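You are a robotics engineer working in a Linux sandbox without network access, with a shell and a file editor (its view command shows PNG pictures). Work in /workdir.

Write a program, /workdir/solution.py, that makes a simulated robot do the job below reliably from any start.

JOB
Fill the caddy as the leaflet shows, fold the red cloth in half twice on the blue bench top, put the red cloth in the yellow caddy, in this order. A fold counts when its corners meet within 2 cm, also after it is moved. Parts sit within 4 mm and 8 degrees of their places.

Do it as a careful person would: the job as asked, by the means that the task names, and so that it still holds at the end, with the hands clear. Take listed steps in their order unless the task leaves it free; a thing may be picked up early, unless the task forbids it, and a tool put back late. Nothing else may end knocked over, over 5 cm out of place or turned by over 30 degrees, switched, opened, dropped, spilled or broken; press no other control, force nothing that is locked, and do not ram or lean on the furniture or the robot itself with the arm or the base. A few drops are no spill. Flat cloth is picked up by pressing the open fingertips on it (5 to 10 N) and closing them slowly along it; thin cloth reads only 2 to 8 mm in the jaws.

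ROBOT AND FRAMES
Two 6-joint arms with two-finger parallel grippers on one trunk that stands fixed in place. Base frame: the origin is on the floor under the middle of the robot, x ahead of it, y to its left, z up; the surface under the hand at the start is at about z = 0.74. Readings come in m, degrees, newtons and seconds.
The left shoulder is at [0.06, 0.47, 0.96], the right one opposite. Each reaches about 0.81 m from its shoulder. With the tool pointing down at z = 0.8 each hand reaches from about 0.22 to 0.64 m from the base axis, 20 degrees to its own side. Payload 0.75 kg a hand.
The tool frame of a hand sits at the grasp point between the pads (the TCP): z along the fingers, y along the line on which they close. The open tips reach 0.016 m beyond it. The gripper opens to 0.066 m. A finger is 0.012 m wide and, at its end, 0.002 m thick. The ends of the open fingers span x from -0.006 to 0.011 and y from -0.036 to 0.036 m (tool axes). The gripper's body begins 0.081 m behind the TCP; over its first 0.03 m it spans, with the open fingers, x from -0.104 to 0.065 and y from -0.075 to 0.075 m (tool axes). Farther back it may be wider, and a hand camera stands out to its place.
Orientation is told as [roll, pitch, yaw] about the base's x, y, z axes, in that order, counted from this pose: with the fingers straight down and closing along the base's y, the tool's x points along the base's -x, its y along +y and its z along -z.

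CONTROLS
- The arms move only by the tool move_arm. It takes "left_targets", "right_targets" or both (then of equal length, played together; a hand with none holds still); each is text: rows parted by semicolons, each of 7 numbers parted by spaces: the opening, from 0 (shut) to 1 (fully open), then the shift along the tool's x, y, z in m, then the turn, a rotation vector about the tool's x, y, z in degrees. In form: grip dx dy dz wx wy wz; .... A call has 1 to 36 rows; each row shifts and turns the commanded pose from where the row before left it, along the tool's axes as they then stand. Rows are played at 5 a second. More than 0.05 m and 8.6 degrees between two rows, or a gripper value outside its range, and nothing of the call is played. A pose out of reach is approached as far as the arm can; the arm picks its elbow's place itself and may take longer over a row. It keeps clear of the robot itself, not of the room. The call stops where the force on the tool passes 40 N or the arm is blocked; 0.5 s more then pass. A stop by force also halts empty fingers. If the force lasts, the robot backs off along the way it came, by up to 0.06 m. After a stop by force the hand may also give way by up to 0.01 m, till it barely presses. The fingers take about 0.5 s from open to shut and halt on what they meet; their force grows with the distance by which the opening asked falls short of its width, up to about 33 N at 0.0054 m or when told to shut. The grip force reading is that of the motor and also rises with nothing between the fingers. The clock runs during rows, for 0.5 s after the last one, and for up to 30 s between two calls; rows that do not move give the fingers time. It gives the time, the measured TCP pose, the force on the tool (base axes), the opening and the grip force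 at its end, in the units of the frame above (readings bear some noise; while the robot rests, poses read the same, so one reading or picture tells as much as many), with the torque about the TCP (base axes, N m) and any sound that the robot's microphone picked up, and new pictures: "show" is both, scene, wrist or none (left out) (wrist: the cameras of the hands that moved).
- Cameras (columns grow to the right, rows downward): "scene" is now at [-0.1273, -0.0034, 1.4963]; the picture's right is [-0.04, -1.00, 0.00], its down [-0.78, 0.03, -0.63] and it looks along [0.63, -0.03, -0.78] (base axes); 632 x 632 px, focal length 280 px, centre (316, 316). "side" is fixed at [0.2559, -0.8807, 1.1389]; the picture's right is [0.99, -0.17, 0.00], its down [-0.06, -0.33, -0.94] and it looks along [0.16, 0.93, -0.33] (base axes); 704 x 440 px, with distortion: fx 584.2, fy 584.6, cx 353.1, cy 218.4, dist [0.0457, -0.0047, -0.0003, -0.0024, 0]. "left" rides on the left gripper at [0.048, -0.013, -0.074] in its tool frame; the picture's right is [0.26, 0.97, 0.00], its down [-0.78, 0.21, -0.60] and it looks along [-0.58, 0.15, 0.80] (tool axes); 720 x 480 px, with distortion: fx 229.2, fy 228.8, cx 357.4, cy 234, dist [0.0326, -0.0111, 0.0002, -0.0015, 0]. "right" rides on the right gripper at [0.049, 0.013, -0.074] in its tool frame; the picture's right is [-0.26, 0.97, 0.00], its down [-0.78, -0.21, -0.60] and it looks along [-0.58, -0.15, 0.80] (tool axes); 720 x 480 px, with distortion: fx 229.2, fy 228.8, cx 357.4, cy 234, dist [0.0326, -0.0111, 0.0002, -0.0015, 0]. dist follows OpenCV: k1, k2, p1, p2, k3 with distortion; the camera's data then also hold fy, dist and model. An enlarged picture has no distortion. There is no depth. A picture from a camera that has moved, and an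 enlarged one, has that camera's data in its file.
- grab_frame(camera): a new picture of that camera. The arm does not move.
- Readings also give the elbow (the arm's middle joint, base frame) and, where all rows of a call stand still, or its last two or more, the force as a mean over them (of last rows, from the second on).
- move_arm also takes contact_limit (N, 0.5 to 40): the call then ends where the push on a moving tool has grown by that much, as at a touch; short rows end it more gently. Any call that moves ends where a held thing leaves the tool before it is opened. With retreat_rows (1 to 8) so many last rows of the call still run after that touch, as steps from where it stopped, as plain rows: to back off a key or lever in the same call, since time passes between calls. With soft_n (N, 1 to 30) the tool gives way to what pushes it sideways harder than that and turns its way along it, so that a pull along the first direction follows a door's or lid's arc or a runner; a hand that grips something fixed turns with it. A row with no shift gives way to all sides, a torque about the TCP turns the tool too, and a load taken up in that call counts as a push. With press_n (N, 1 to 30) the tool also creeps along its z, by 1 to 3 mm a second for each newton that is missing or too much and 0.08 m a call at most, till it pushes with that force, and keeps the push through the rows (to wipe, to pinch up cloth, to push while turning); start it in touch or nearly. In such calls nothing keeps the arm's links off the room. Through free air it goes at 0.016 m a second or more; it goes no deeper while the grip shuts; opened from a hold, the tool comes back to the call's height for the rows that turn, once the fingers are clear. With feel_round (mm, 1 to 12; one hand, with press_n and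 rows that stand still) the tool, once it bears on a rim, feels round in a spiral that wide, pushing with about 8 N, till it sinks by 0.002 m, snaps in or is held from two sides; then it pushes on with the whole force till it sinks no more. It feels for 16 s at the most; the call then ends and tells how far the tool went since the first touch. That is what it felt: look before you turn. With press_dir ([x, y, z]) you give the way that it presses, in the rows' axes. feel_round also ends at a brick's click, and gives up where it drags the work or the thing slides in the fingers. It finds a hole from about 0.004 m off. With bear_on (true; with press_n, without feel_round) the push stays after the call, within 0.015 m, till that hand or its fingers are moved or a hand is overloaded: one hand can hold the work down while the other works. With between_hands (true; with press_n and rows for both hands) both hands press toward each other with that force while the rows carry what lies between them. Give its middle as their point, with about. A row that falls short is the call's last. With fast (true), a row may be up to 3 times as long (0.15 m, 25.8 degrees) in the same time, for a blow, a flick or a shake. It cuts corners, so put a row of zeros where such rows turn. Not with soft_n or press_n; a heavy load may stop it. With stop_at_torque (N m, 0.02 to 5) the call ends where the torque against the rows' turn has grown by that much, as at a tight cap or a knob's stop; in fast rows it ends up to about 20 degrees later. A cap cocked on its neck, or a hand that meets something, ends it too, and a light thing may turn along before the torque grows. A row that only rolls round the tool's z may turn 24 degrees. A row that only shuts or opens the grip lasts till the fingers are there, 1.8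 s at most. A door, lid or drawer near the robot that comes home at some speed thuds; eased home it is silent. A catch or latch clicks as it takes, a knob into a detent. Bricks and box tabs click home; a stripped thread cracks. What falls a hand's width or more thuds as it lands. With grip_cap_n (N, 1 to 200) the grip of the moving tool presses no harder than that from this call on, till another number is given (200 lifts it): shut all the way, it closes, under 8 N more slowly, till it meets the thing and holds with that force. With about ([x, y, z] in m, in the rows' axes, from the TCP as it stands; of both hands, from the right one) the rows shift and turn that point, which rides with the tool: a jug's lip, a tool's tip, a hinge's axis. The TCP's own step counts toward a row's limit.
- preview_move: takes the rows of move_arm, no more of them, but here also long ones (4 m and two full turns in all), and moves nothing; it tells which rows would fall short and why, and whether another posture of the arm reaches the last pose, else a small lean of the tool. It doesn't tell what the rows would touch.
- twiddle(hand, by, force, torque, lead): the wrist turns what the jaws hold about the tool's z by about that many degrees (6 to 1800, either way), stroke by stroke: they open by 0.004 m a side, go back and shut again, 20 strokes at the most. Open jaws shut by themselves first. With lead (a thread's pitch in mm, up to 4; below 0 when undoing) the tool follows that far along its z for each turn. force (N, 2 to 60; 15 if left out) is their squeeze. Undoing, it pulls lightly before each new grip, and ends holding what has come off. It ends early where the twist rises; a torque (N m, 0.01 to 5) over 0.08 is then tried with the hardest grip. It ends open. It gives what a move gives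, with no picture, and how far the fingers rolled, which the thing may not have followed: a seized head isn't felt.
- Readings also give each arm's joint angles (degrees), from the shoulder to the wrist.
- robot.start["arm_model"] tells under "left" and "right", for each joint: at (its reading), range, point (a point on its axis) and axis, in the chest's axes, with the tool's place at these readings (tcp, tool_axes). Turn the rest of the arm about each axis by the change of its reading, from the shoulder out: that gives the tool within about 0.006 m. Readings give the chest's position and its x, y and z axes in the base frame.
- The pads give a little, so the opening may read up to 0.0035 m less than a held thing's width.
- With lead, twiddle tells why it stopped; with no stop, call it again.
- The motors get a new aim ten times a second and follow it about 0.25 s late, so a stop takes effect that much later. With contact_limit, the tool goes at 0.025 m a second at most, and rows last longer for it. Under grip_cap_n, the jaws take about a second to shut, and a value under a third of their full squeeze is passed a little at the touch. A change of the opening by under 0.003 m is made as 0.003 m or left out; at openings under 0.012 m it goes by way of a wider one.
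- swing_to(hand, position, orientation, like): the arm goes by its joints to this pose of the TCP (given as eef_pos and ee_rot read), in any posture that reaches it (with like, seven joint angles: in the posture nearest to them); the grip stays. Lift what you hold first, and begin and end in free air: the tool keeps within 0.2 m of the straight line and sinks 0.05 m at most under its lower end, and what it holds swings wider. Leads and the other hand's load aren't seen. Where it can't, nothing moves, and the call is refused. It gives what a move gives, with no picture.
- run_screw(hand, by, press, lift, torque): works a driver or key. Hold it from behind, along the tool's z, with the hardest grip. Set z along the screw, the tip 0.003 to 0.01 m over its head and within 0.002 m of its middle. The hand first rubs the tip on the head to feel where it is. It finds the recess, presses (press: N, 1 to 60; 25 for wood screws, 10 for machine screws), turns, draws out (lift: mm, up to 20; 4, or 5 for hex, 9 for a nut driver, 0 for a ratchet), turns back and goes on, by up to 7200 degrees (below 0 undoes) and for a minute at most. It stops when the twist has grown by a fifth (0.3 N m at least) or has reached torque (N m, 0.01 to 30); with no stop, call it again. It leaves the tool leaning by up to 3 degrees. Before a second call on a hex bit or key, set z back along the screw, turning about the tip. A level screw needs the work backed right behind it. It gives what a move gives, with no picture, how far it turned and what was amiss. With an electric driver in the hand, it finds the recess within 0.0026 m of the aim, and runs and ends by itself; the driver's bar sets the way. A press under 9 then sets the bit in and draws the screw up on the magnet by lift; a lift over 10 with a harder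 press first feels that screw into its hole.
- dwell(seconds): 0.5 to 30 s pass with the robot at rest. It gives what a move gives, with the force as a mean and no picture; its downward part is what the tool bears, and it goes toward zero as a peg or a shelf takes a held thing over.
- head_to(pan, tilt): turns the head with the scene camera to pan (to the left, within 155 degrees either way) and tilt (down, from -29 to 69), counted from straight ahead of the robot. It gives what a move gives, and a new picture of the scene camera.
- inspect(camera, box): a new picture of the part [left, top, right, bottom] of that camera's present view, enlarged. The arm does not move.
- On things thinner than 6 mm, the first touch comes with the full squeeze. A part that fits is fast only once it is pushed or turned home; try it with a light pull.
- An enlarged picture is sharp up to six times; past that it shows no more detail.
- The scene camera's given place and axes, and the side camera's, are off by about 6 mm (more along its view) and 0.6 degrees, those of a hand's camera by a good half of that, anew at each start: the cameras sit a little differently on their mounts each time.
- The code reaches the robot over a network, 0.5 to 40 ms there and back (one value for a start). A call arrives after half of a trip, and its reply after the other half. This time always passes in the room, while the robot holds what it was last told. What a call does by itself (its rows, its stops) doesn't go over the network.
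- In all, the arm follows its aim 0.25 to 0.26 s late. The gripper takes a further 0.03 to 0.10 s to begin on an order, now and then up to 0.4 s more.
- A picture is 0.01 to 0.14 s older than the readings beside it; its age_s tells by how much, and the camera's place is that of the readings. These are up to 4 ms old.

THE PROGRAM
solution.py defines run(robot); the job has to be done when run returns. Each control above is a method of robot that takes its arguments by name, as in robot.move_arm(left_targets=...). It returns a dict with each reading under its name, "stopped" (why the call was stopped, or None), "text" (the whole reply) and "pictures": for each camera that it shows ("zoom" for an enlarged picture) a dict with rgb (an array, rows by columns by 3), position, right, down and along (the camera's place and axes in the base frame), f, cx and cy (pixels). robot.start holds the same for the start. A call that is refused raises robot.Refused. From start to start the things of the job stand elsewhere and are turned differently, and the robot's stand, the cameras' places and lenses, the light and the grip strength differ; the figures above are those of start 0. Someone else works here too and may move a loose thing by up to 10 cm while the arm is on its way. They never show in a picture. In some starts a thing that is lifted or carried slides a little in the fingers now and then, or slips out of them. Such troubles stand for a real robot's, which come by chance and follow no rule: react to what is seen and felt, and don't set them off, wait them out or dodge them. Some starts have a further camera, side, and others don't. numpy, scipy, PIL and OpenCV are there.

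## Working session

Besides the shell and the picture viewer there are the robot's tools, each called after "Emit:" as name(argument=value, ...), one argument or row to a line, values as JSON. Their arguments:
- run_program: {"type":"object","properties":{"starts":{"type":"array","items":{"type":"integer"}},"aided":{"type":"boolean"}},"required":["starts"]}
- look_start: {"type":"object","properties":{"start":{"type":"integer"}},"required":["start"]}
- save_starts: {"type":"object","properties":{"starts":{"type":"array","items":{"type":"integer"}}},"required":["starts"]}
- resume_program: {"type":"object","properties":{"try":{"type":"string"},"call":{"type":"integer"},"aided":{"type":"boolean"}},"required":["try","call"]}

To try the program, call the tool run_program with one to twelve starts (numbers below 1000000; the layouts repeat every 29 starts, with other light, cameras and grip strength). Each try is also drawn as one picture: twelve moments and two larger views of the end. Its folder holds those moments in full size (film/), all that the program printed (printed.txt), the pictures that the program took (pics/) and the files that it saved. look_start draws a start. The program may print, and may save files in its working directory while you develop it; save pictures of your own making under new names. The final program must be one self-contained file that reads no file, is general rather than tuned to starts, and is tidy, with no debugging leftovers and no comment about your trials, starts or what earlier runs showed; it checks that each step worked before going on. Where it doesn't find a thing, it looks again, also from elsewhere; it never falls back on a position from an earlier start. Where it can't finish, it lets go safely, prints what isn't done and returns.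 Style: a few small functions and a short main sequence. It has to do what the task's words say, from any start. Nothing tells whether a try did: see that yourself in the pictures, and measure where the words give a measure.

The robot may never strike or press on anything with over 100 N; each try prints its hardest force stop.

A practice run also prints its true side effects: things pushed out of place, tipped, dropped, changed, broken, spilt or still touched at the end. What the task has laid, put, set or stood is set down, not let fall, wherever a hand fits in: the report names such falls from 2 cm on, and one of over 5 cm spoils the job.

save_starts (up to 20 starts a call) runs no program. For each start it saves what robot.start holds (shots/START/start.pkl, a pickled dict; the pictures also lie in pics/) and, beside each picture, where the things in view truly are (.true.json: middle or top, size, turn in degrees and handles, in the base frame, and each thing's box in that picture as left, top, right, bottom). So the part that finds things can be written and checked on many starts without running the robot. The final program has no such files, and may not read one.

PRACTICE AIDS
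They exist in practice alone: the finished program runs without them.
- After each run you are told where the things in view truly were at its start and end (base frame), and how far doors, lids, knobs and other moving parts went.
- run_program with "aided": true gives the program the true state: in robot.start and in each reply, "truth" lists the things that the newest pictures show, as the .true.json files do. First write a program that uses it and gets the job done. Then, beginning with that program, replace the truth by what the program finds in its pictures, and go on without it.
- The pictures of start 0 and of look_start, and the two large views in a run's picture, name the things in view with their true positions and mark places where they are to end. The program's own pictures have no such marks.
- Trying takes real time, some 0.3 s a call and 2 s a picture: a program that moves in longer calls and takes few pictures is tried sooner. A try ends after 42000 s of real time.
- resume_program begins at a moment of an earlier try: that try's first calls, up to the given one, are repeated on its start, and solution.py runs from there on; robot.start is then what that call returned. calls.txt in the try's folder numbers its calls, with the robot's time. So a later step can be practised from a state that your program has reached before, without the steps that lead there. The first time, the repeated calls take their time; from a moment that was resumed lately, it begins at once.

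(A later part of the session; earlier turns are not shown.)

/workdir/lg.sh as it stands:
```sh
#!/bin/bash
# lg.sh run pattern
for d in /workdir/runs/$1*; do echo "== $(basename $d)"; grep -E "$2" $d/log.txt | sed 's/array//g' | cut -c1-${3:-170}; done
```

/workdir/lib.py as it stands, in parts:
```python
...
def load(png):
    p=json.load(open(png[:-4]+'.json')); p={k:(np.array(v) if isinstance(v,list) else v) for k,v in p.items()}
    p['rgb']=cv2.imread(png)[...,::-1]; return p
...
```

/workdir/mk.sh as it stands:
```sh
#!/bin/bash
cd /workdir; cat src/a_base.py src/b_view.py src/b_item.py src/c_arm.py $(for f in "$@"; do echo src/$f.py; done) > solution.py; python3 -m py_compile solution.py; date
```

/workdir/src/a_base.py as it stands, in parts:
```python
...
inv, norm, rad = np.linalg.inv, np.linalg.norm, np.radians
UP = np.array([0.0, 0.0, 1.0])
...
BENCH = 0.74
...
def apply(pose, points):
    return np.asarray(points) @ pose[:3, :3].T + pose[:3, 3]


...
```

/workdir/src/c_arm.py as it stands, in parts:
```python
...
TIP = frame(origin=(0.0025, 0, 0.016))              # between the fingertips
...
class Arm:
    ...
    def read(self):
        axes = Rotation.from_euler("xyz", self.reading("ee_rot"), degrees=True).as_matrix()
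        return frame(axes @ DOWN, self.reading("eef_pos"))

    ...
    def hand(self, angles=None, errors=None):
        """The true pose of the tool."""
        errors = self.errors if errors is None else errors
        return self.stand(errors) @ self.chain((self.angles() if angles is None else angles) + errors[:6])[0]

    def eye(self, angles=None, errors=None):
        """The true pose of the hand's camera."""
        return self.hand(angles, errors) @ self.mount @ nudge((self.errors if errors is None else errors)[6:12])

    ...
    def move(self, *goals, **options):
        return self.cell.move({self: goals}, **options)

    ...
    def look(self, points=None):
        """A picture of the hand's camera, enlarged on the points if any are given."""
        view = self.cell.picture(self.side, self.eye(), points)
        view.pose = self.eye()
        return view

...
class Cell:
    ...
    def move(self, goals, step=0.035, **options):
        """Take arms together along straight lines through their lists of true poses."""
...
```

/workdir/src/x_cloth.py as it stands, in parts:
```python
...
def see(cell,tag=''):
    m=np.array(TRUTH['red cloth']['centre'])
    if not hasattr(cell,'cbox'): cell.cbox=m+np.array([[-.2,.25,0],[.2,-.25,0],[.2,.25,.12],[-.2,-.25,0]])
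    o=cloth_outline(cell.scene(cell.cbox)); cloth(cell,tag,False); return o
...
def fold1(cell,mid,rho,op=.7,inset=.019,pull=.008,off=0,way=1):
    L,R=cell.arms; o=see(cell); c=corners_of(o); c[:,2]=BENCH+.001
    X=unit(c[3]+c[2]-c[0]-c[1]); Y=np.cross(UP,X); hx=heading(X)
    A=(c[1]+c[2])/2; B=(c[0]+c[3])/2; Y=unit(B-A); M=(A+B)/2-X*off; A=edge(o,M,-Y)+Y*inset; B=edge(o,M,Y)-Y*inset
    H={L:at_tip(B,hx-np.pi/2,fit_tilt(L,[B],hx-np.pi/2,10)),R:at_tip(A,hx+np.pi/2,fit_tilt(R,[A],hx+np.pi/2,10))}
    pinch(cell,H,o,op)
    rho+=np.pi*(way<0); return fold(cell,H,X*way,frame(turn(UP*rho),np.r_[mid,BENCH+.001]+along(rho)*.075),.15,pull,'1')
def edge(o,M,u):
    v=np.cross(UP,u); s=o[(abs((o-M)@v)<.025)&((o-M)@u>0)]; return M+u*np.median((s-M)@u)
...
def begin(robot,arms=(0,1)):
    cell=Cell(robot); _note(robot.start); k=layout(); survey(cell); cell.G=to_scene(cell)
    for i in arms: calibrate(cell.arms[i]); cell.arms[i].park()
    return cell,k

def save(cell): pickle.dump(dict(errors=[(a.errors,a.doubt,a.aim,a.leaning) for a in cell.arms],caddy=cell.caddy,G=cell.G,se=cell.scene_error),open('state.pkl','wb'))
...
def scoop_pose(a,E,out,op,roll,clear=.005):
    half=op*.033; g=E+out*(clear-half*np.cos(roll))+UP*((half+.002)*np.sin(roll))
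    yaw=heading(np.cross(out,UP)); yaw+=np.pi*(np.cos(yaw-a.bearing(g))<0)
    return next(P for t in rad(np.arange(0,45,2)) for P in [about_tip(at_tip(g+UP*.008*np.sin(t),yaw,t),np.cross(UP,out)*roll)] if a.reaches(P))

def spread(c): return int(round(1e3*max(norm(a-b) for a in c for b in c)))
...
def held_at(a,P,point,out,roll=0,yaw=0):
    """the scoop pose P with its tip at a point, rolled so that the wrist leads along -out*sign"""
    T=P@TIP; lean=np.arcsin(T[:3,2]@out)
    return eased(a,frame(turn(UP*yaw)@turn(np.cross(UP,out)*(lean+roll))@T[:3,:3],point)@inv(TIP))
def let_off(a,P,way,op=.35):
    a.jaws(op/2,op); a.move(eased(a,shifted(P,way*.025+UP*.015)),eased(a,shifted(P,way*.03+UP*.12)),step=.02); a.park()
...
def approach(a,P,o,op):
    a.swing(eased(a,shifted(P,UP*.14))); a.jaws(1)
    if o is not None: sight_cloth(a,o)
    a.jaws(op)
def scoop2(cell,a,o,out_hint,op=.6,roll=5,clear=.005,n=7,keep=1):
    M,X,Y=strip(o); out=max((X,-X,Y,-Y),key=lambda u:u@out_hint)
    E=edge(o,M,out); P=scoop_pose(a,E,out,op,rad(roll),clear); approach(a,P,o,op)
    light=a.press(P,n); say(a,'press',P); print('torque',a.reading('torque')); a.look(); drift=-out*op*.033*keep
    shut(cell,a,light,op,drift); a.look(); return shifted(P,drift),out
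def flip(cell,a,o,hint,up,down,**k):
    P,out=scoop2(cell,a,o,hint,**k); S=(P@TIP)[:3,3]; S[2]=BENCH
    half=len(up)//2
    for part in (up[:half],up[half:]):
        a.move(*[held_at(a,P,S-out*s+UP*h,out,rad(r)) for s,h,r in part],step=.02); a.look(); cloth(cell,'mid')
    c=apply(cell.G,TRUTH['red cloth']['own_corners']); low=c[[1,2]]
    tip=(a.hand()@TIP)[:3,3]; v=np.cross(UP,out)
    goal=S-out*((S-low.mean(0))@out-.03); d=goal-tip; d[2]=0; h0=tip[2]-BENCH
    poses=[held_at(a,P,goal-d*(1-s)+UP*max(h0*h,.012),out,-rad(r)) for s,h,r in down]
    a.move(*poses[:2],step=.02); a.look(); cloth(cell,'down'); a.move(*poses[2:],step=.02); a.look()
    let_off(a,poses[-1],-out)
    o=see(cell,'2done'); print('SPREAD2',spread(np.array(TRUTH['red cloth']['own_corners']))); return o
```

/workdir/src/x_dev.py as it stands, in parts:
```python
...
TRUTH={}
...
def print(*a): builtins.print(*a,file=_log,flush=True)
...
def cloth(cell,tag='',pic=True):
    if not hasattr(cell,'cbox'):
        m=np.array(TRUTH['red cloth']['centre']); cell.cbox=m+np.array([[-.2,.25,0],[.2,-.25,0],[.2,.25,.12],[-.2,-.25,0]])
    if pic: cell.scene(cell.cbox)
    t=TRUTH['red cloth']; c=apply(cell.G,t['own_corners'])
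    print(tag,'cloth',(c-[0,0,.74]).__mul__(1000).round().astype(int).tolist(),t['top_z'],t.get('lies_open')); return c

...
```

View /workdir/v/a.png

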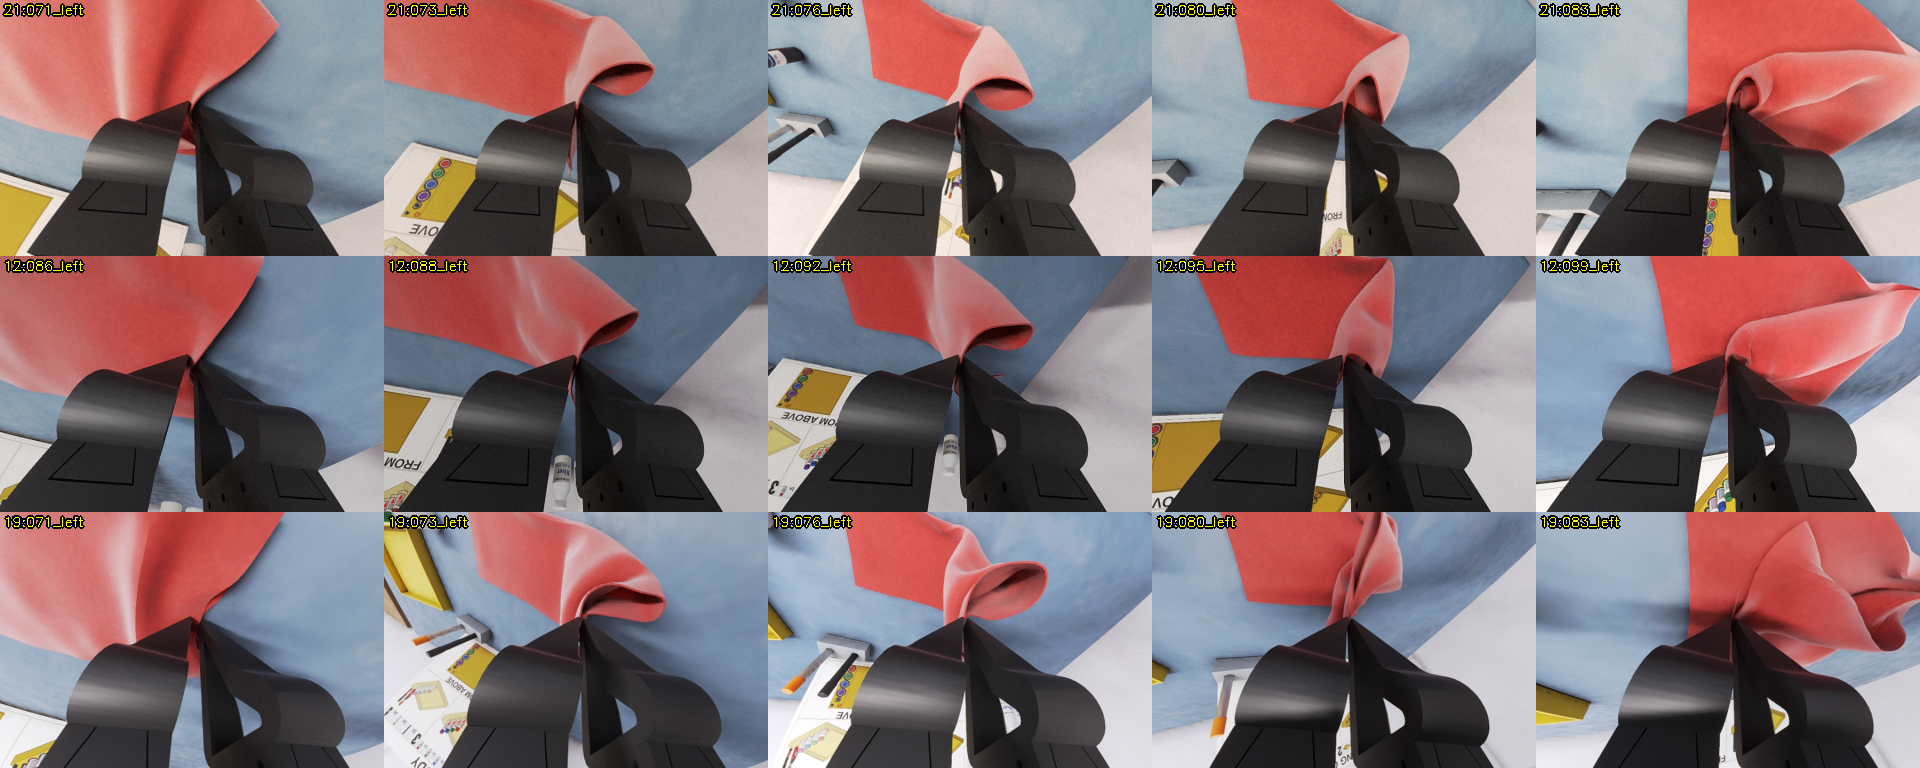

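```bash
cd /workdir; python3 - <<'E'
import json,glob
for k in (6,12,7,21,9,14,15,16,19,22,23,28,20):
    T=json.load(open(f'shots/{k}/pics/000_scene.true.json'))['things']
    print(k,[(t['name'][:5],t['centre'][:2]) for t in T if 'centre' in t and ('bottle' in t['name'] or 'stand' in t['name']) and t['centre'][1]>-.14])
E
python3 - <<'E'
import re
s=open('/workdir/src/x_cloth.py').read()
s=s.replace("def scoop2(cell,a,o,out_hint,op=.6,roll=5,clear=.005,n=7,keep=1):","def scoop2(cell,a,o,out_hint,op=.6,roll=5,clear=.005,n=7,keep=1,side=0):")
s=s.replace("    E=edge(o,M,out); P=scoop_pose(a,E,out,op,rad(roll),clear); approach(a,P,o,op)","    E=edge(o,M-X*side,out); P=scoop_pose(a,E,out,op,rad(roll),clear); approach(a,P,o,op)")
i=s.index("def flip(")
s=s[:i]+'''def flip(cell,a,o,hint,yaw=0,bow=0,top=.18,**k):
    P,out=scoop2(cell,a,o,hint,**k); S=(P@TIP)[:3,3]; S[2]=BENCH; v=np.cross(out,UP)
    up=[(0,.02,0),(.02,.06,.4),(.06,.1,.8),(.1,.14,1),(.13,top-.01,1),(.16,top,1)]
    a.move(*[held_at(a,P,S-out*s+UP*h+v*bow*w,out,0,rad(yaw)*w) for s,h,w in up],step=.02); a.look(); cloth(cell,'mid')
    c=apply(cell.G,TRUTH['red cloth']['own_corners']); low=c[[1,2]]
    tip=(a.hand()@TIP)[:3,3]
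    goal=S-out*((S-low.mean(0))@out-.024); d=goal-tip; d[2]=0; h0=tip[2]-BENCH
    poses=[held_at(a,P,goal-d*(1-s)+UP*max(h0*h,.012),out,-rad(r),rad(yaw)*w) for s,h,r,w in [(.25,.9,8,1),(.5,.68,15,.8),(.75,.38,15,.4),(1,0,15,0)]]
    a.move(*poses[:2],step=.02); a.look(); cloth(cell,'down'); a.move(*poses[2:],step=.02); a.look()
    let_off(a,poses[-1],-out)
    o=see(cell,'2done'); print('SPREAD2',spread(np.array(TRUTH['red cloth']['own_corners']))); return o
'''
open('/workdir/src/x_cloth.py','w').write(s)
E
cat > src/e17.py <<'E'
@guarded
def run(robot):
    cell,k=begin(robot); L,R=cell.arms; X,Y=np.eye(3)[:2]
    o=fold1(cell,(.40,.14),0,way=-1,off=.002); save(cell)
    flip(cell,L,o,Y,n=10,roll=5.5,**{21:dict(side=.018),12:dict(side=.035),19:dict(yaw=50),6:dict(side=.018,yaw=30),16:dict(side=.052),22:dict(bow=.04),23:dict(side=.018,bow=-.03),28:dict(yaw=90)}[k])
E
./mk.sh x_dev x_cloth e17
```

```text
6 []
12 []
7 []
21 []
9 [('green', [0.327, -0.114]), ('purpl', [0.396, -0.117]), ('small', [0.231, -0.137])]
14 [('pen s', [0.607, -0.066])]
15 [('blue ', [0.258, -0.124]), ('pen s', [0.603, -0.075])]
16 [('pen s', [0.593, -0.1])]
19 [('green', [0.371, -0.133]), ('pen s', [0.608, -0.076])]
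22 [('green', [0.274, -0.135]), ('pen s', [0.659, -0.104])]
23 [('green', [0.476, -0.12]), ('small', [0.385, -0.136]), ('pen s', [0.607, -0.06])]
28 [('purpl', [0.453, -0.121])]
20 [('green', [0.357, -0.086]), ('pen s', [0.608, -0.045])]
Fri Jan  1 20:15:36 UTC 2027
```

Emit:
run_program(
  starts=[21,12,19,6,16,22,23,28],
  aided=true,
)

```text
start 21: the program ran to its end; ended at 93 s after 71 calls; force stops 0; side effects: none; picture: runs/026_start21/film.png
truly, at the start (base frame, m): red capped bottle middle [0.276, -0.443, 0.782], turned 178.0 degrees; green capped bottle middle [0.284, -0.244, 0.782], turned 101.0 degrees; blue capped bottle middle [0.326, -0.587, 0.782], turned 141.0 degrees; purple capped bottle middle [0.334, -0.172, 0.782], turned 89.0 degrees; small spirit bottle middle [0.439, -0.173, 0.785], turned -179.0 degrees; thermometer case middle [0.614, -0.236, 0.807], turned -87.0 degrees; black labelling marker middle [0.612, -0.188, 0.807], turned -87.0 degrees; red cloth middle [0.377, 0.079, 0.741], its own corners [[0.209, 0.266, 0.741], [0.237, -0.115, 0.742], [0.536, -0.102, 0.741], [0.508, 0.278, 0.741]], 100% lying open; blue bench top top [0.56, -0.045, 0.74], turned -90.0 degrees; yellow caddy top [0.447, -0.434, 0.745], turned 91.0 degrees; yellow caddy middle [0.447, -0.406, 0.757], turned 91.0 degrees; pen stand middle [0.613, -0.212, 0.755], turned -87.0 degrees
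truly, at the end (base frame, m): red capped bottle middle [0.276, -0.443, 0.782], turned 178.0 degrees; green capped bottle middle [0.284, -0.244, 0.782], turned 101.0 degrees; blue capped bottle middle [0.326, -0.587, 0.782], turned 141.0 degrees; purple capped bottle middle [0.334, -0.172, 0.782], turned 89.0 degrees; small spirit bottle middle [0.439, -0.173, 0.785], turned -179.0 degrees; thermometer case middle [0.614, -0.236, 0.807], turned -87.0 degrees; black labelling marker middle [0.612, -0.188, 0.807], turned -87.0 degrees; red cloth middle [0.375, 0.042, 0.752], its own corners [[0.412, -0.055, 0.745], [0.447, -0.034, 0.741], [0.449, -0.045, 0.742], [0.341, -0.037, 0.744]], 25% lying open; blue bench top top [0.56, -0.045, 0.74], turned -90.0 degrees; yellow caddy top [0.447, -0.434, 0.745], turned 91.0 degrees; yellow caddy middle [0.447, -0.406, 0.757], turned 91.0 degrees

start 12: the program ran to its end; ended at 104 s after 85 calls; force stops 0; side effects: none; picture: runs/026_start12/film.png
truly, at the start (base frame, m): red capped bottle middle [0.269, -0.446, 0.782], turned -63.0 degrees; green capped bottle middle [0.274, -0.356, 0.782], turned -107.0 degrees; blue capped bottle middle [0.263, -0.554, 0.782], turned -49.0 degrees; purple capped bottle middle [0.42, -0.227, 0.782], turned 9.0 degrees; small spirit bottle middle [0.35, -0.222, 0.785], turned 122.0 degrees; thermometer case middle [0.643, -0.229, 0.807], turned -94.0 degrees; black labelling marker middle [0.646, -0.181, 0.807], turned -94.0 degrees; red cloth middle [0.415, 0.072, 0.741], its own corners [[0.259, 0.269, 0.741], [0.263, -0.113, 0.742], [0.562, -0.119, 0.741], [0.558, 0.263, 0.741]], 100% lying open; blue bench top top [0.56, -0.095, 0.74], turned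 -90.0 degrees; yellow caddy top [0.467, -0.477, 0.745], turned 75.0 degrees; yellow caddy middle [0.474, -0.45, 0.757], turned 75.0 degrees; leaflet middle [0.682, 0.089, 0.873], turned -89.0 degrees; pen stand middle [0.645, -0.205, 0.755], turned -94.0 degrees
truly, at the end (base frame, m): red capped bottle middle [0.269, -0.446, 0.782], turned -63.0 degrees; green capped bottle middle [0.274, -0.356, 0.782], turned -107.0 degrees; blue capped bottle middle [0.263, -0.554, 0.782], turned -49.0 degrees; purple capped bottle middle [0.42, -0.227, 0.782], turned 9.0 degrees; small spirit bottle middle [0.35, -0.222, 0.785], turned 122.0 degrees; thermometer case middle [0.643, -0.229, 0.807], turned -94.0 degrees; black labelling marker middle [0.646, -0.181, 0.807], turned -94.0 degrees; red cloth middle [0.381, 0.05, 0.747], its own corners [[0.358, 0.012, 0.76], [0.455, -0.031, 0.741], [0.455, -0.041, 0.742], [0.463, -0.038, 0.744]], 27% lying open; blue bench top top [0.56, -0.095, 0.74], turned -90.0 degrees; yellow caddy top [0.467, -0.477, 0.745], turned 75.0 degrees; yellow caddy middle [0.474, -0.45, 0.757], turned 75.0 degrees

start 19: the program ran to its end; ended at 92 s after 75 calls; force stops 0; side effects: none; picture: runs/026_start19/film.png
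truly, at the start (base frame, m): red capped bottle middle [0.289, -0.35, 0.782], turned 92.0 degrees; green capped bottle middle [0.371, -0.133, 0.782], turned 115.0 degrees; blue capped bottle middle [0.24, -0.276, 0.782], turned -91.0 degrees; purple capped bottle middle [0.265, -0.432, 0.782], turned -9.0 degrees; small spirit bottle middle [0.232, -0.227, 0.785], turned -100.0 degrees; thermometer case middle [0.604, -0.099, 0.807], turned -100.0 degrees; black labelling marker middle [0.612, -0.052, 0.807], turned -100.0 degrees; red cloth middle [0.418, 0.088, 0.741], its own corners [[0.254, 0.279, 0.741], [0.274, -0.103, 0.742], [0.573, -0.097, 0.741], [0.553, 0.285, 0.741]], 100% lying open; blue bench top top [0.56, 0.005, 0.74], turned -90.0 degrees; yellow caddy top [0.509, -0.32, 0.745], turned -172.0 degrees; yellow caddy middle [0.481, -0.324, 0.757], turned -172.0 degrees; pen stand middle [0.608, -0.076, 0.755], turned -100.0 degrees; leaflet middle [0.769, 0.062, 0.873], turned -94.0 degrees
truly, at the end (base frame, m): red capped bottle middle [0.289, -0.35, 0.782], turned 92.0 degrees; green capped bottle middle [0.37, -0.143, 0.782], turned 115.0 degrees; blue capped bottle middle [0.24, -0.276, 0.782], turned -91.0 degrees; purple capped bottle middle [0.265, -0.432, 0.782], turned -9.0 degrees; small spirit bottle middle [0.232, -0.227, 0.785], turned -100.0 degrees; thermometer case middle [0.604, -0.099, 0.807], turned -100.0 degrees; black labelling marker middle [0.612, -0.052, 0.807], turned -100.0 degrees; red cloth middle [0.388, 0.057, 0.752], its own corners [[0.435, 0.12, 0.747], [0.448, -0.044, 0.741], [0.44, -0.056, 0.743], [0.379, -0.014, 0.743]], 26% lying open; blue bench top top [0.56, 0.005, 0.74], turned -90.0 degrees; yellow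 caddy top [0.509, -0.32, 0.745], turned -172.0 degrees

start 6: the program ran to its end; ended at 102 s after 81 calls; force stops 0; side effects: none; picture: runs/026_start6/film.png
truly, at the start (base frame, m): red capped bottle middle [0.347, -0.332, 0.782], turned 48.0 degrees; green capped bottle middle [0.399, -0.254, 0.782], turned -22.0 degrees; blue capped bottle middle [0.354, -0.482, 0.782], turned -89.0 degrees; purple capped bottle middle [0.318, -0.593, 0.782], turned -29.0 degrees; small spirit bottle middle [0.311, -0.209, 0.785], turned -120.0 degrees; thermometer case middle [0.661, -0.174, 0.807], turned -106.0 degrees; black labelling marker middle [0.674, -0.128, 0.807], turned -106.0 degrees; red cloth middle [0.455, 0.02, 0.741], its own corners [[0.285, 0.205, 0.741], [0.318, -0.176, 0.742], [0.616, -0.159, 0.741], [0.583, 0.221, 0.741]], 100% lying open; blue bench top top [0.61, -0.095, 0.74], turned -90.0 degrees; yellow caddy top [0.574, -0.518, 0.745], turned 119.0 degrees; yellow caddy middle [0.56, -0.494, 0.757], turned 119.0 degrees; pen stand middle [0.667, -0.151, 0.755], turned -106.0 degrees
truly, at the end (base frame, m): red capped bottle middle [0.347, -0.332, 0.782], turned 48.0 degrees; green capped bottle middle [0.399, -0.254, 0.782], turned -22.0 degrees; blue capped bottle middle [0.354, -0.482, 0.782], turned -89.0 degrees; purple capped bottle middle [0.318, -0.593, 0.782], turned -29.0 degrees; small spirit bottle middle [0.311, -0.209, 0.785], turned -120.0 degrees; thermometer case middle [0.661, -0.174, 0.807], turned -106.0 degrees; black labelling marker middle [0.674, -0.128, 0.807], turned -106.0 degrees; red cloth middle [0.386, 0.115, 0.743], its own corners [[0.455, 0.311, 0.741], [0.444, -0.07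, 0.741], [0.443, -0.079, 0.742], [0.463, 0.296, 0.743]], 52% lying open; blue bench top top [0.61, -0.095, 0.74], turned -90.0 degrees; yellow caddy top [0.574, -0.518, 0.745], turned 119.0 degrees

start 16: the program ran to its end; ended at 99 s after 77 calls; force stops 0; side effects: none; picture: runs/026_start16/film.png
truly, at the start (base frame, m): red capped bottle middle [0.245, -0.377, 0.782], turned -179.0 degrees; green capped bottle middle [0.29, -0.186, 0.782], turned -55.0 degrees; blue capped bottle middle [0.268, -0.467, 0.782], turned 67.0 degrees; purple capped bottle middle [0.285, -0.256, 0.782], turned -70.0 degrees; small spirit bottle middle [0.296, -0.33, 0.785], turned 51.0 degrees; thermometer case middle [0.594, -0.124, 0.807], turned -88.0 degrees; black labelling marker middle [0.593, -0.076, 0.807], turned -88.0 degrees; red cloth middle [0.383, 0.118, 0.741], its own corners [[0.239, 0.324, 0.741], [0.221, -0.058, 0.742], [0.518, -0.081, 0.741], [0.537, 0.3, 0.741]], 100% lying open; blue bench top top [0.56, 0.005, 0.74], turned -90.0 degrees; yellow caddy top [0.521, -0.32, 0.745], turned -121.0 degrees; yellow caddy middle [0.507, -0.344, 0.757], turned -121.0 degrees; pen stand middle [0.593, -0.1, 0.755], turned -88.0 degrees; leaflet middle [0.765, 0.106, 0.873], turned -94.0 degrees
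truly, at the end (base frame, m): red capped bottle middle [0.245, -0.377, 0.782], turned -179.0 degrees; green capped bottle middle [0.29, -0.186, 0.782], turned -55.0 degrees; blue capped bottle middle [0.268, -0.467, 0.782], turned 67.0 degrees; purple capped bottle middle [0.285, -0.256, 0.782], turned -70.0 degrees; small spirit bottle middle [0.296, -0.33, 0.785], turned 51.0 degrees; thermometer case middle [0.594, -0.124, 0.807], turned -88.0 degrees; black labelling marker middle [0.593, -0.076, 0.807], turned -88.0 degrees; red cloth middle [0.33, 0.019, 0.751], its own corners [[0.252, 0.064, 0.741], [0.449, -0.002, 0.741], [0.457, -0.009, 0.742], [0.27, 0.124, 0.741]], 29% lying open; blue bench top top [0.56, 0.005, 0.74], turned -90.0 degrees; yellow caddy top [0.521, -0.32, 0.745], turned -121.0 degrees

start 22: the program ran to its end; ended at 99 s after 74 calls; force stops 0; side effects: none; picture: runs/026_start22/film.png
truly, at the start (base frame, m): red capped bottle middle [0.297, -0.306, 0.782], turned -107.0 degrees; green capped bottle middle [0.274, -0.135, 0.782], turned -90.0 degrees; blue capped bottle middle [0.319, -0.209, 0.782], turned -173.0 degrees; purple capped bottle middle [0.34, -0.522, 0.782], turned 178.0 degrees; small spirit bottle middle [0.29, -0.4, 0.785], turned 161.0 degrees; thermometer case middle [0.663, -0.127, 0.807], turned -81.0 degrees; black labelling marker middle [0.655, -0.08, 0.807], turned -81.0 degrees; red cloth middle [0.388, 0.114, 0.741], its own corners [[0.209, 0.29, 0.741], [0.261, -0.089, 0.742], [0.558, -0.057, 0.741], [0.506, 0.321, 0.741]], 100% lying open; blue bench top top [0.56, 0.005, 0.74], turned -90.0 degrees; yellow caddy top [0.554, -0.321, 0.745], turned 172.0 degrees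; yellow caddy middle [0.526, -0.317, 0.757], turned 172.0 degrees; pen stand middle [0.659, -0.104, 0.755], turned -81.0 degrees; leaflet middle [0.727, 0.201, 0.873], turned -99.0 degrees
truly, at the end (base frame, m): red capped bottle middle [0.297, -0.306, 0.782], turned -107.0 degrees; green capped bottle middle [0.274, -0.135, 0.782], turned -90.0 degrees; blue capped bottle middle [0.319, -0.209, 0.782], turned -173.0 degrees; purple capped bottle middle [0.34, -0.522, 0.782], turned 178.0 degrees; small spirit bottle middle [0.29, -0.4, 0.785], turned 161.0 degrees; thermometer case middle [0.663, -0.127, 0.807], turned -81.0 degrees; black labelling marker middle [0.655, -0.08, 0.807], turned -81.0 degrees; red cloth middle [0.381, 0.049, 0.75], its own corners [[0.475, 0.042, 0.742], [0.441, -0.047, 0.741], [0.441, -0.059, 0.742], [0.414, -0.025, 0.746]], 31% lying open; blue bench top top [0.56, 0.005, 0.74], turned -90.0 degrees; yellow caddy top [0.554, -0.321, 0.745], turned 172.0 degrees

start 23: the program ran to its end; ended at 98 s after 83 calls; force stops 1, the hardest at 45 N; side effects: none; picture: runs/026_start23/film.png
truly, at the start (base frame, m): red capped bottle middle [0.268, -0.536, 0.782], turned 158.0 degrees; green capped bottle middle [0.476, -0.12, 0.782], turned 154.0 degrees; blue capped bottle middle [0.276, -0.342, 0.782], turned -62.0 degrees; purple capped bottle middle [0.237, -0.421, 0.782], turned -87.0 degrees; small spirit bottle middle [0.385, -0.136, 0.785], turned 146.0 degrees; thermometer case middle [0.615, -0.082, 0.807], turned -71.0 degrees; black labelling marker middle [0.599, -0.037, 0.807], turned -71.0 degrees; red cloth middle [0.385, 0.134, 0.741], its own corners [[0.227, 0.329, 0.741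], [0.236, -0.053, 0.742], [0.534, -0.055, 0.741], [0.526, 0.327, 0.741]], 100% lying open; blue bench top top [0.56, 0.005, 0.74], turned -90.0 degrees; yellow caddy top [0.453, -0.36, 0.745], turned 12.0 degrees; pen stand middle [0.607, -0.06, 0.755], turned -71.0 degrees; yellow caddy middle [0.48, -0.354, 0.757], turned 12.0 degrees; leaflet middle [0.773, 0.085, 0.873], turned -90.0 degrees
truly, at the end (base frame, m): red capped bottle middle [0.268, -0.536, 0.782], turned 158.0 degrees; green capped bottle middle [0.476, -0.12, 0.782], turned 154.0 degrees; blue capped bottle middle [0.276, -0.342, 0.782], turned -62.0 degrees; purple capped bottle middle [0.237, -0.421, 0.782], turned -87.0 degrees; small spirit bottle middle [0.385, -0.136, 0.785], turned 146.0 degrees; thermometer case middle [0.615, -0.082, 0.807], turned -71.0 degrees; black labelling marker middle [0.599, -0.037, 0.807], turned -71.0 degrees; red cloth middle [0.373, 0.026, 0.746], its own corners [[0.431, -0.059, 0.746], [0.444, -0.049, 0.741], [0.446, -0.06, 0.742], [0.437, -0.06, 0.744]], 26% lying open; blue bench top top [0.56, 0.005, 0.74], turned -90.0 degrees; yellow caddy top [0.453, -0.36, 0.745], turned 12.0 degrees

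start 28: the program ran to its end; ended at 103 s after 76 calls; force stops 0; side effects: none; picture: runs/026_start28/film.png
truly, at the start (base frame, m): red capped bottle middle [0.336, -0.406, 0.782], turned -97.0 degrees; green capped bottle middle [0.446, -0.541, 0.782], turned -136.0 degrees; blue capped bottle middle [0.352, -0.308, 0.782], turned -153.0 degrees; purple capped bottle middle [0.453, -0.121, 0.782], turned -34.0 degrees; small spirit bottle middle [0.337, -0.247, 0.785], turned 89.0 degrees; thermometer case middle [0.589, -0.17, 0.807], turned -99.0 degrees; black labelling marker middle [0.596, -0.122, 0.807], turned -99.0 degrees; red cloth middle [0.419, 0.154, 0.741], its own corners [[0.247, 0.337, 0.741], [0.284, -0.044, 0.742], [0.582, -0.024, 0.741], [0.545, 0.356, 0.741]], 100% lying open; blue bench top top [0.56, 0.005, 0.74], turned -90.0 degrees; yellow caddy top [0.593, -0.339, 0.745], turned -178.0 degrees; pen stand middle [0.593, -0.146, 0.755], turned -99.0 degrees; yellow caddy middle [0.565, -0.34, 0.757], turned -178.0 degrees; leaflet middle [0.758, 0.078, 0.873], turned -88.0 degrees
truly, at the end (base frame, m): red capped bottle middle [0.336, -0.406, 0.782], turned -97.0 degrees; green capped bottle middle [0.446, -0.541, 0.782], turned -136.0 degrees; blue capped bottle middle [0.352, -0.308, 0.782], turned -153.0 degrees; purple capped bottle middle [0.453, -0.121, 0.782], turned -34.0 degrees; small spirit bottle middle [0.337, -0.247, 0.785], turned 89.0 degrees; thermometer case middle [0.589, -0.17, 0.807], turned -99.0 degrees; black labelling marker middle [0.596, -0.122, 0.807], turned -99.0 degrees; red cloth middle [0.389, 0.056, 0.746], its own corners [[0.448, -0.037, 0.746], [0.451,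 -0.027, 0.741], [0.45, -0.037, 0.743], [0.461, -0.04, 0.744]], 28% lying open; blue bench top top [0.56, 0.005, 0.74], turned -90.0 degrees; yellow caddy top [0.593, -0.339, 0.745], turned -178.0 degrees
```

```bash
cd /workdir; ./lg.sh 026 '1done|2done|SPREAD|STOP|Trouble|Refused|Error' 110; cat > m2.py <<'E'
import sys,glob,cv2,numpy as np
# m2.py run size spec...  one column per start; spec like zoom:-1 left:-3
run,sz=sys.argv[1],int(sys.argv[2]); cols=[]
for d in sorted(glob.glob(f'runs/{run}*'),key=lambda d:int(d.split('start')[-1])):
    col=[]
    for sp in sys.argv[3:]:
        pat,i=sp.split(':'); fs=sorted(glob.glob(f'{d}/pics/*{pat}.png'))
        try: f=fs[int(i)]; im=cv2.imread(f)
        except IndexError: f='x/none.png'; im=np.zeros((10,10,3),np.uint8)
        im=cv2.resize(im,(sz,sz if pat=='zoom' else sz*2//3),interpolation=cv2.INTER_AREA); t=d.split('start')[-1]+':'+f.split('/')[-1][:3]
        cv2.putText(im,t,(3,14),0,0.45,(0,0,0),3); cv2.putText(im,t,(3,14),0,0.45,(0,255,255),1); col.append(im)
    cols.append(np.vstack(col))
n=max(1,2000//sz); n=-(-len(cols)//-(-len(cols)//n)); cols+=[cols[0]*0]*(-len(cols)%n)
cv2.imwrite('v/a.png',np.vstack([np.hstack(cols[i:i+n]) for i in range(0,len(cols),n)]))
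E
python3 m2.py 026 240 zoom:-4 left:-3 zoom:-3 zoom:-2 zoom:-1
```

```text
== 026_start12
1done cloth [[447, 342, 1], [465, -38, 1], [464, -48, 2], [455, 328, 2]] 0.759 0.53
2done cloth [[366, 15, 20], [463, -28, 1], [463, -38, 2], [471, -35, 4]] 0.779 0.27
SPREAD2 117
== 026_start16
1done cloth [[454, 332, 1], [452, -51, 1], [453, -62, 2], [460, 320, 2]] 0.758 0.54
2done cloth [[251, 55, 1], [448, -10, 1], [456, -17, 2], [269, 115, 1]] 0.787 0.29
SPREAD2 229
== 026_start19
STOP 45.9 stopped in row 5 (left hand): the held thing left the tool; the commanded pose is now the measured o
1done cloth [[451, 327, 1], [447, -51, 1], [438, -63, 3], [461, 315, 2]] 0.769 0.51
2done cloth [[436, 111, 7], [448, -53, 1], [440, -65, 3], [379, -23, 3]] 0.792 0.26
SPREAD2 176
== 026_start21
1done cloth [[447, 338, 1], [451, -44, 1], [453, -54, 2], [455, 323, 2]] 0.759 0.53
2done cloth [[417, -59, 5], [452, -38, 1], [454, -49, 2], [346, -41, 4]] 0.806 0.25
SPREAD2 108
== 026_start22
1done cloth [[460, 327, 1], [455, -51, 1], [454, -64, 1], [465, 314, 3]] 0.759 0.53
2done cloth [[489, 41, 2], [455, -47, 1], [455, -59, 2], [428, -25, 6]] 0.79 0.31
SPREAD2 107
== 026_start23
1done cloth [[445, 343, 1], [456, -39, 1], [458, -49, 2], [454, 330, 2]] 0.759 0.53
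STOP 82.2 stopped in row 4 (left hand): the force on the tool passed its limit at 45 N (the readings are from 
2done cloth [[446, -48, 6], [459, -38, 1], [461, -49, 2], [452, -49, 4]] 0.776 0.26
SPREAD2 17
== 026_start28
1done cloth [[458, 343, 1], [441, -39, 1], [441, -49, 2], [462, 330, 3]] 0.759 0.53
2done cloth [[446, -51, 6], [449, -41, 1], [448, -51, 3], [459, -55, 4]] 0.778 0.28
SPREAD2 17
== 026_start6
1done cloth [[455, 340, 1], [446, -42, 1], [445, -51, 2], [463, 326, 2]] 0.759 0.52
2done cloth [[452, 317, 1], [448, -64, 1], [447, -73, 2], [460, 302, 3]] 0.759 0.52
SPREAD2 390
```

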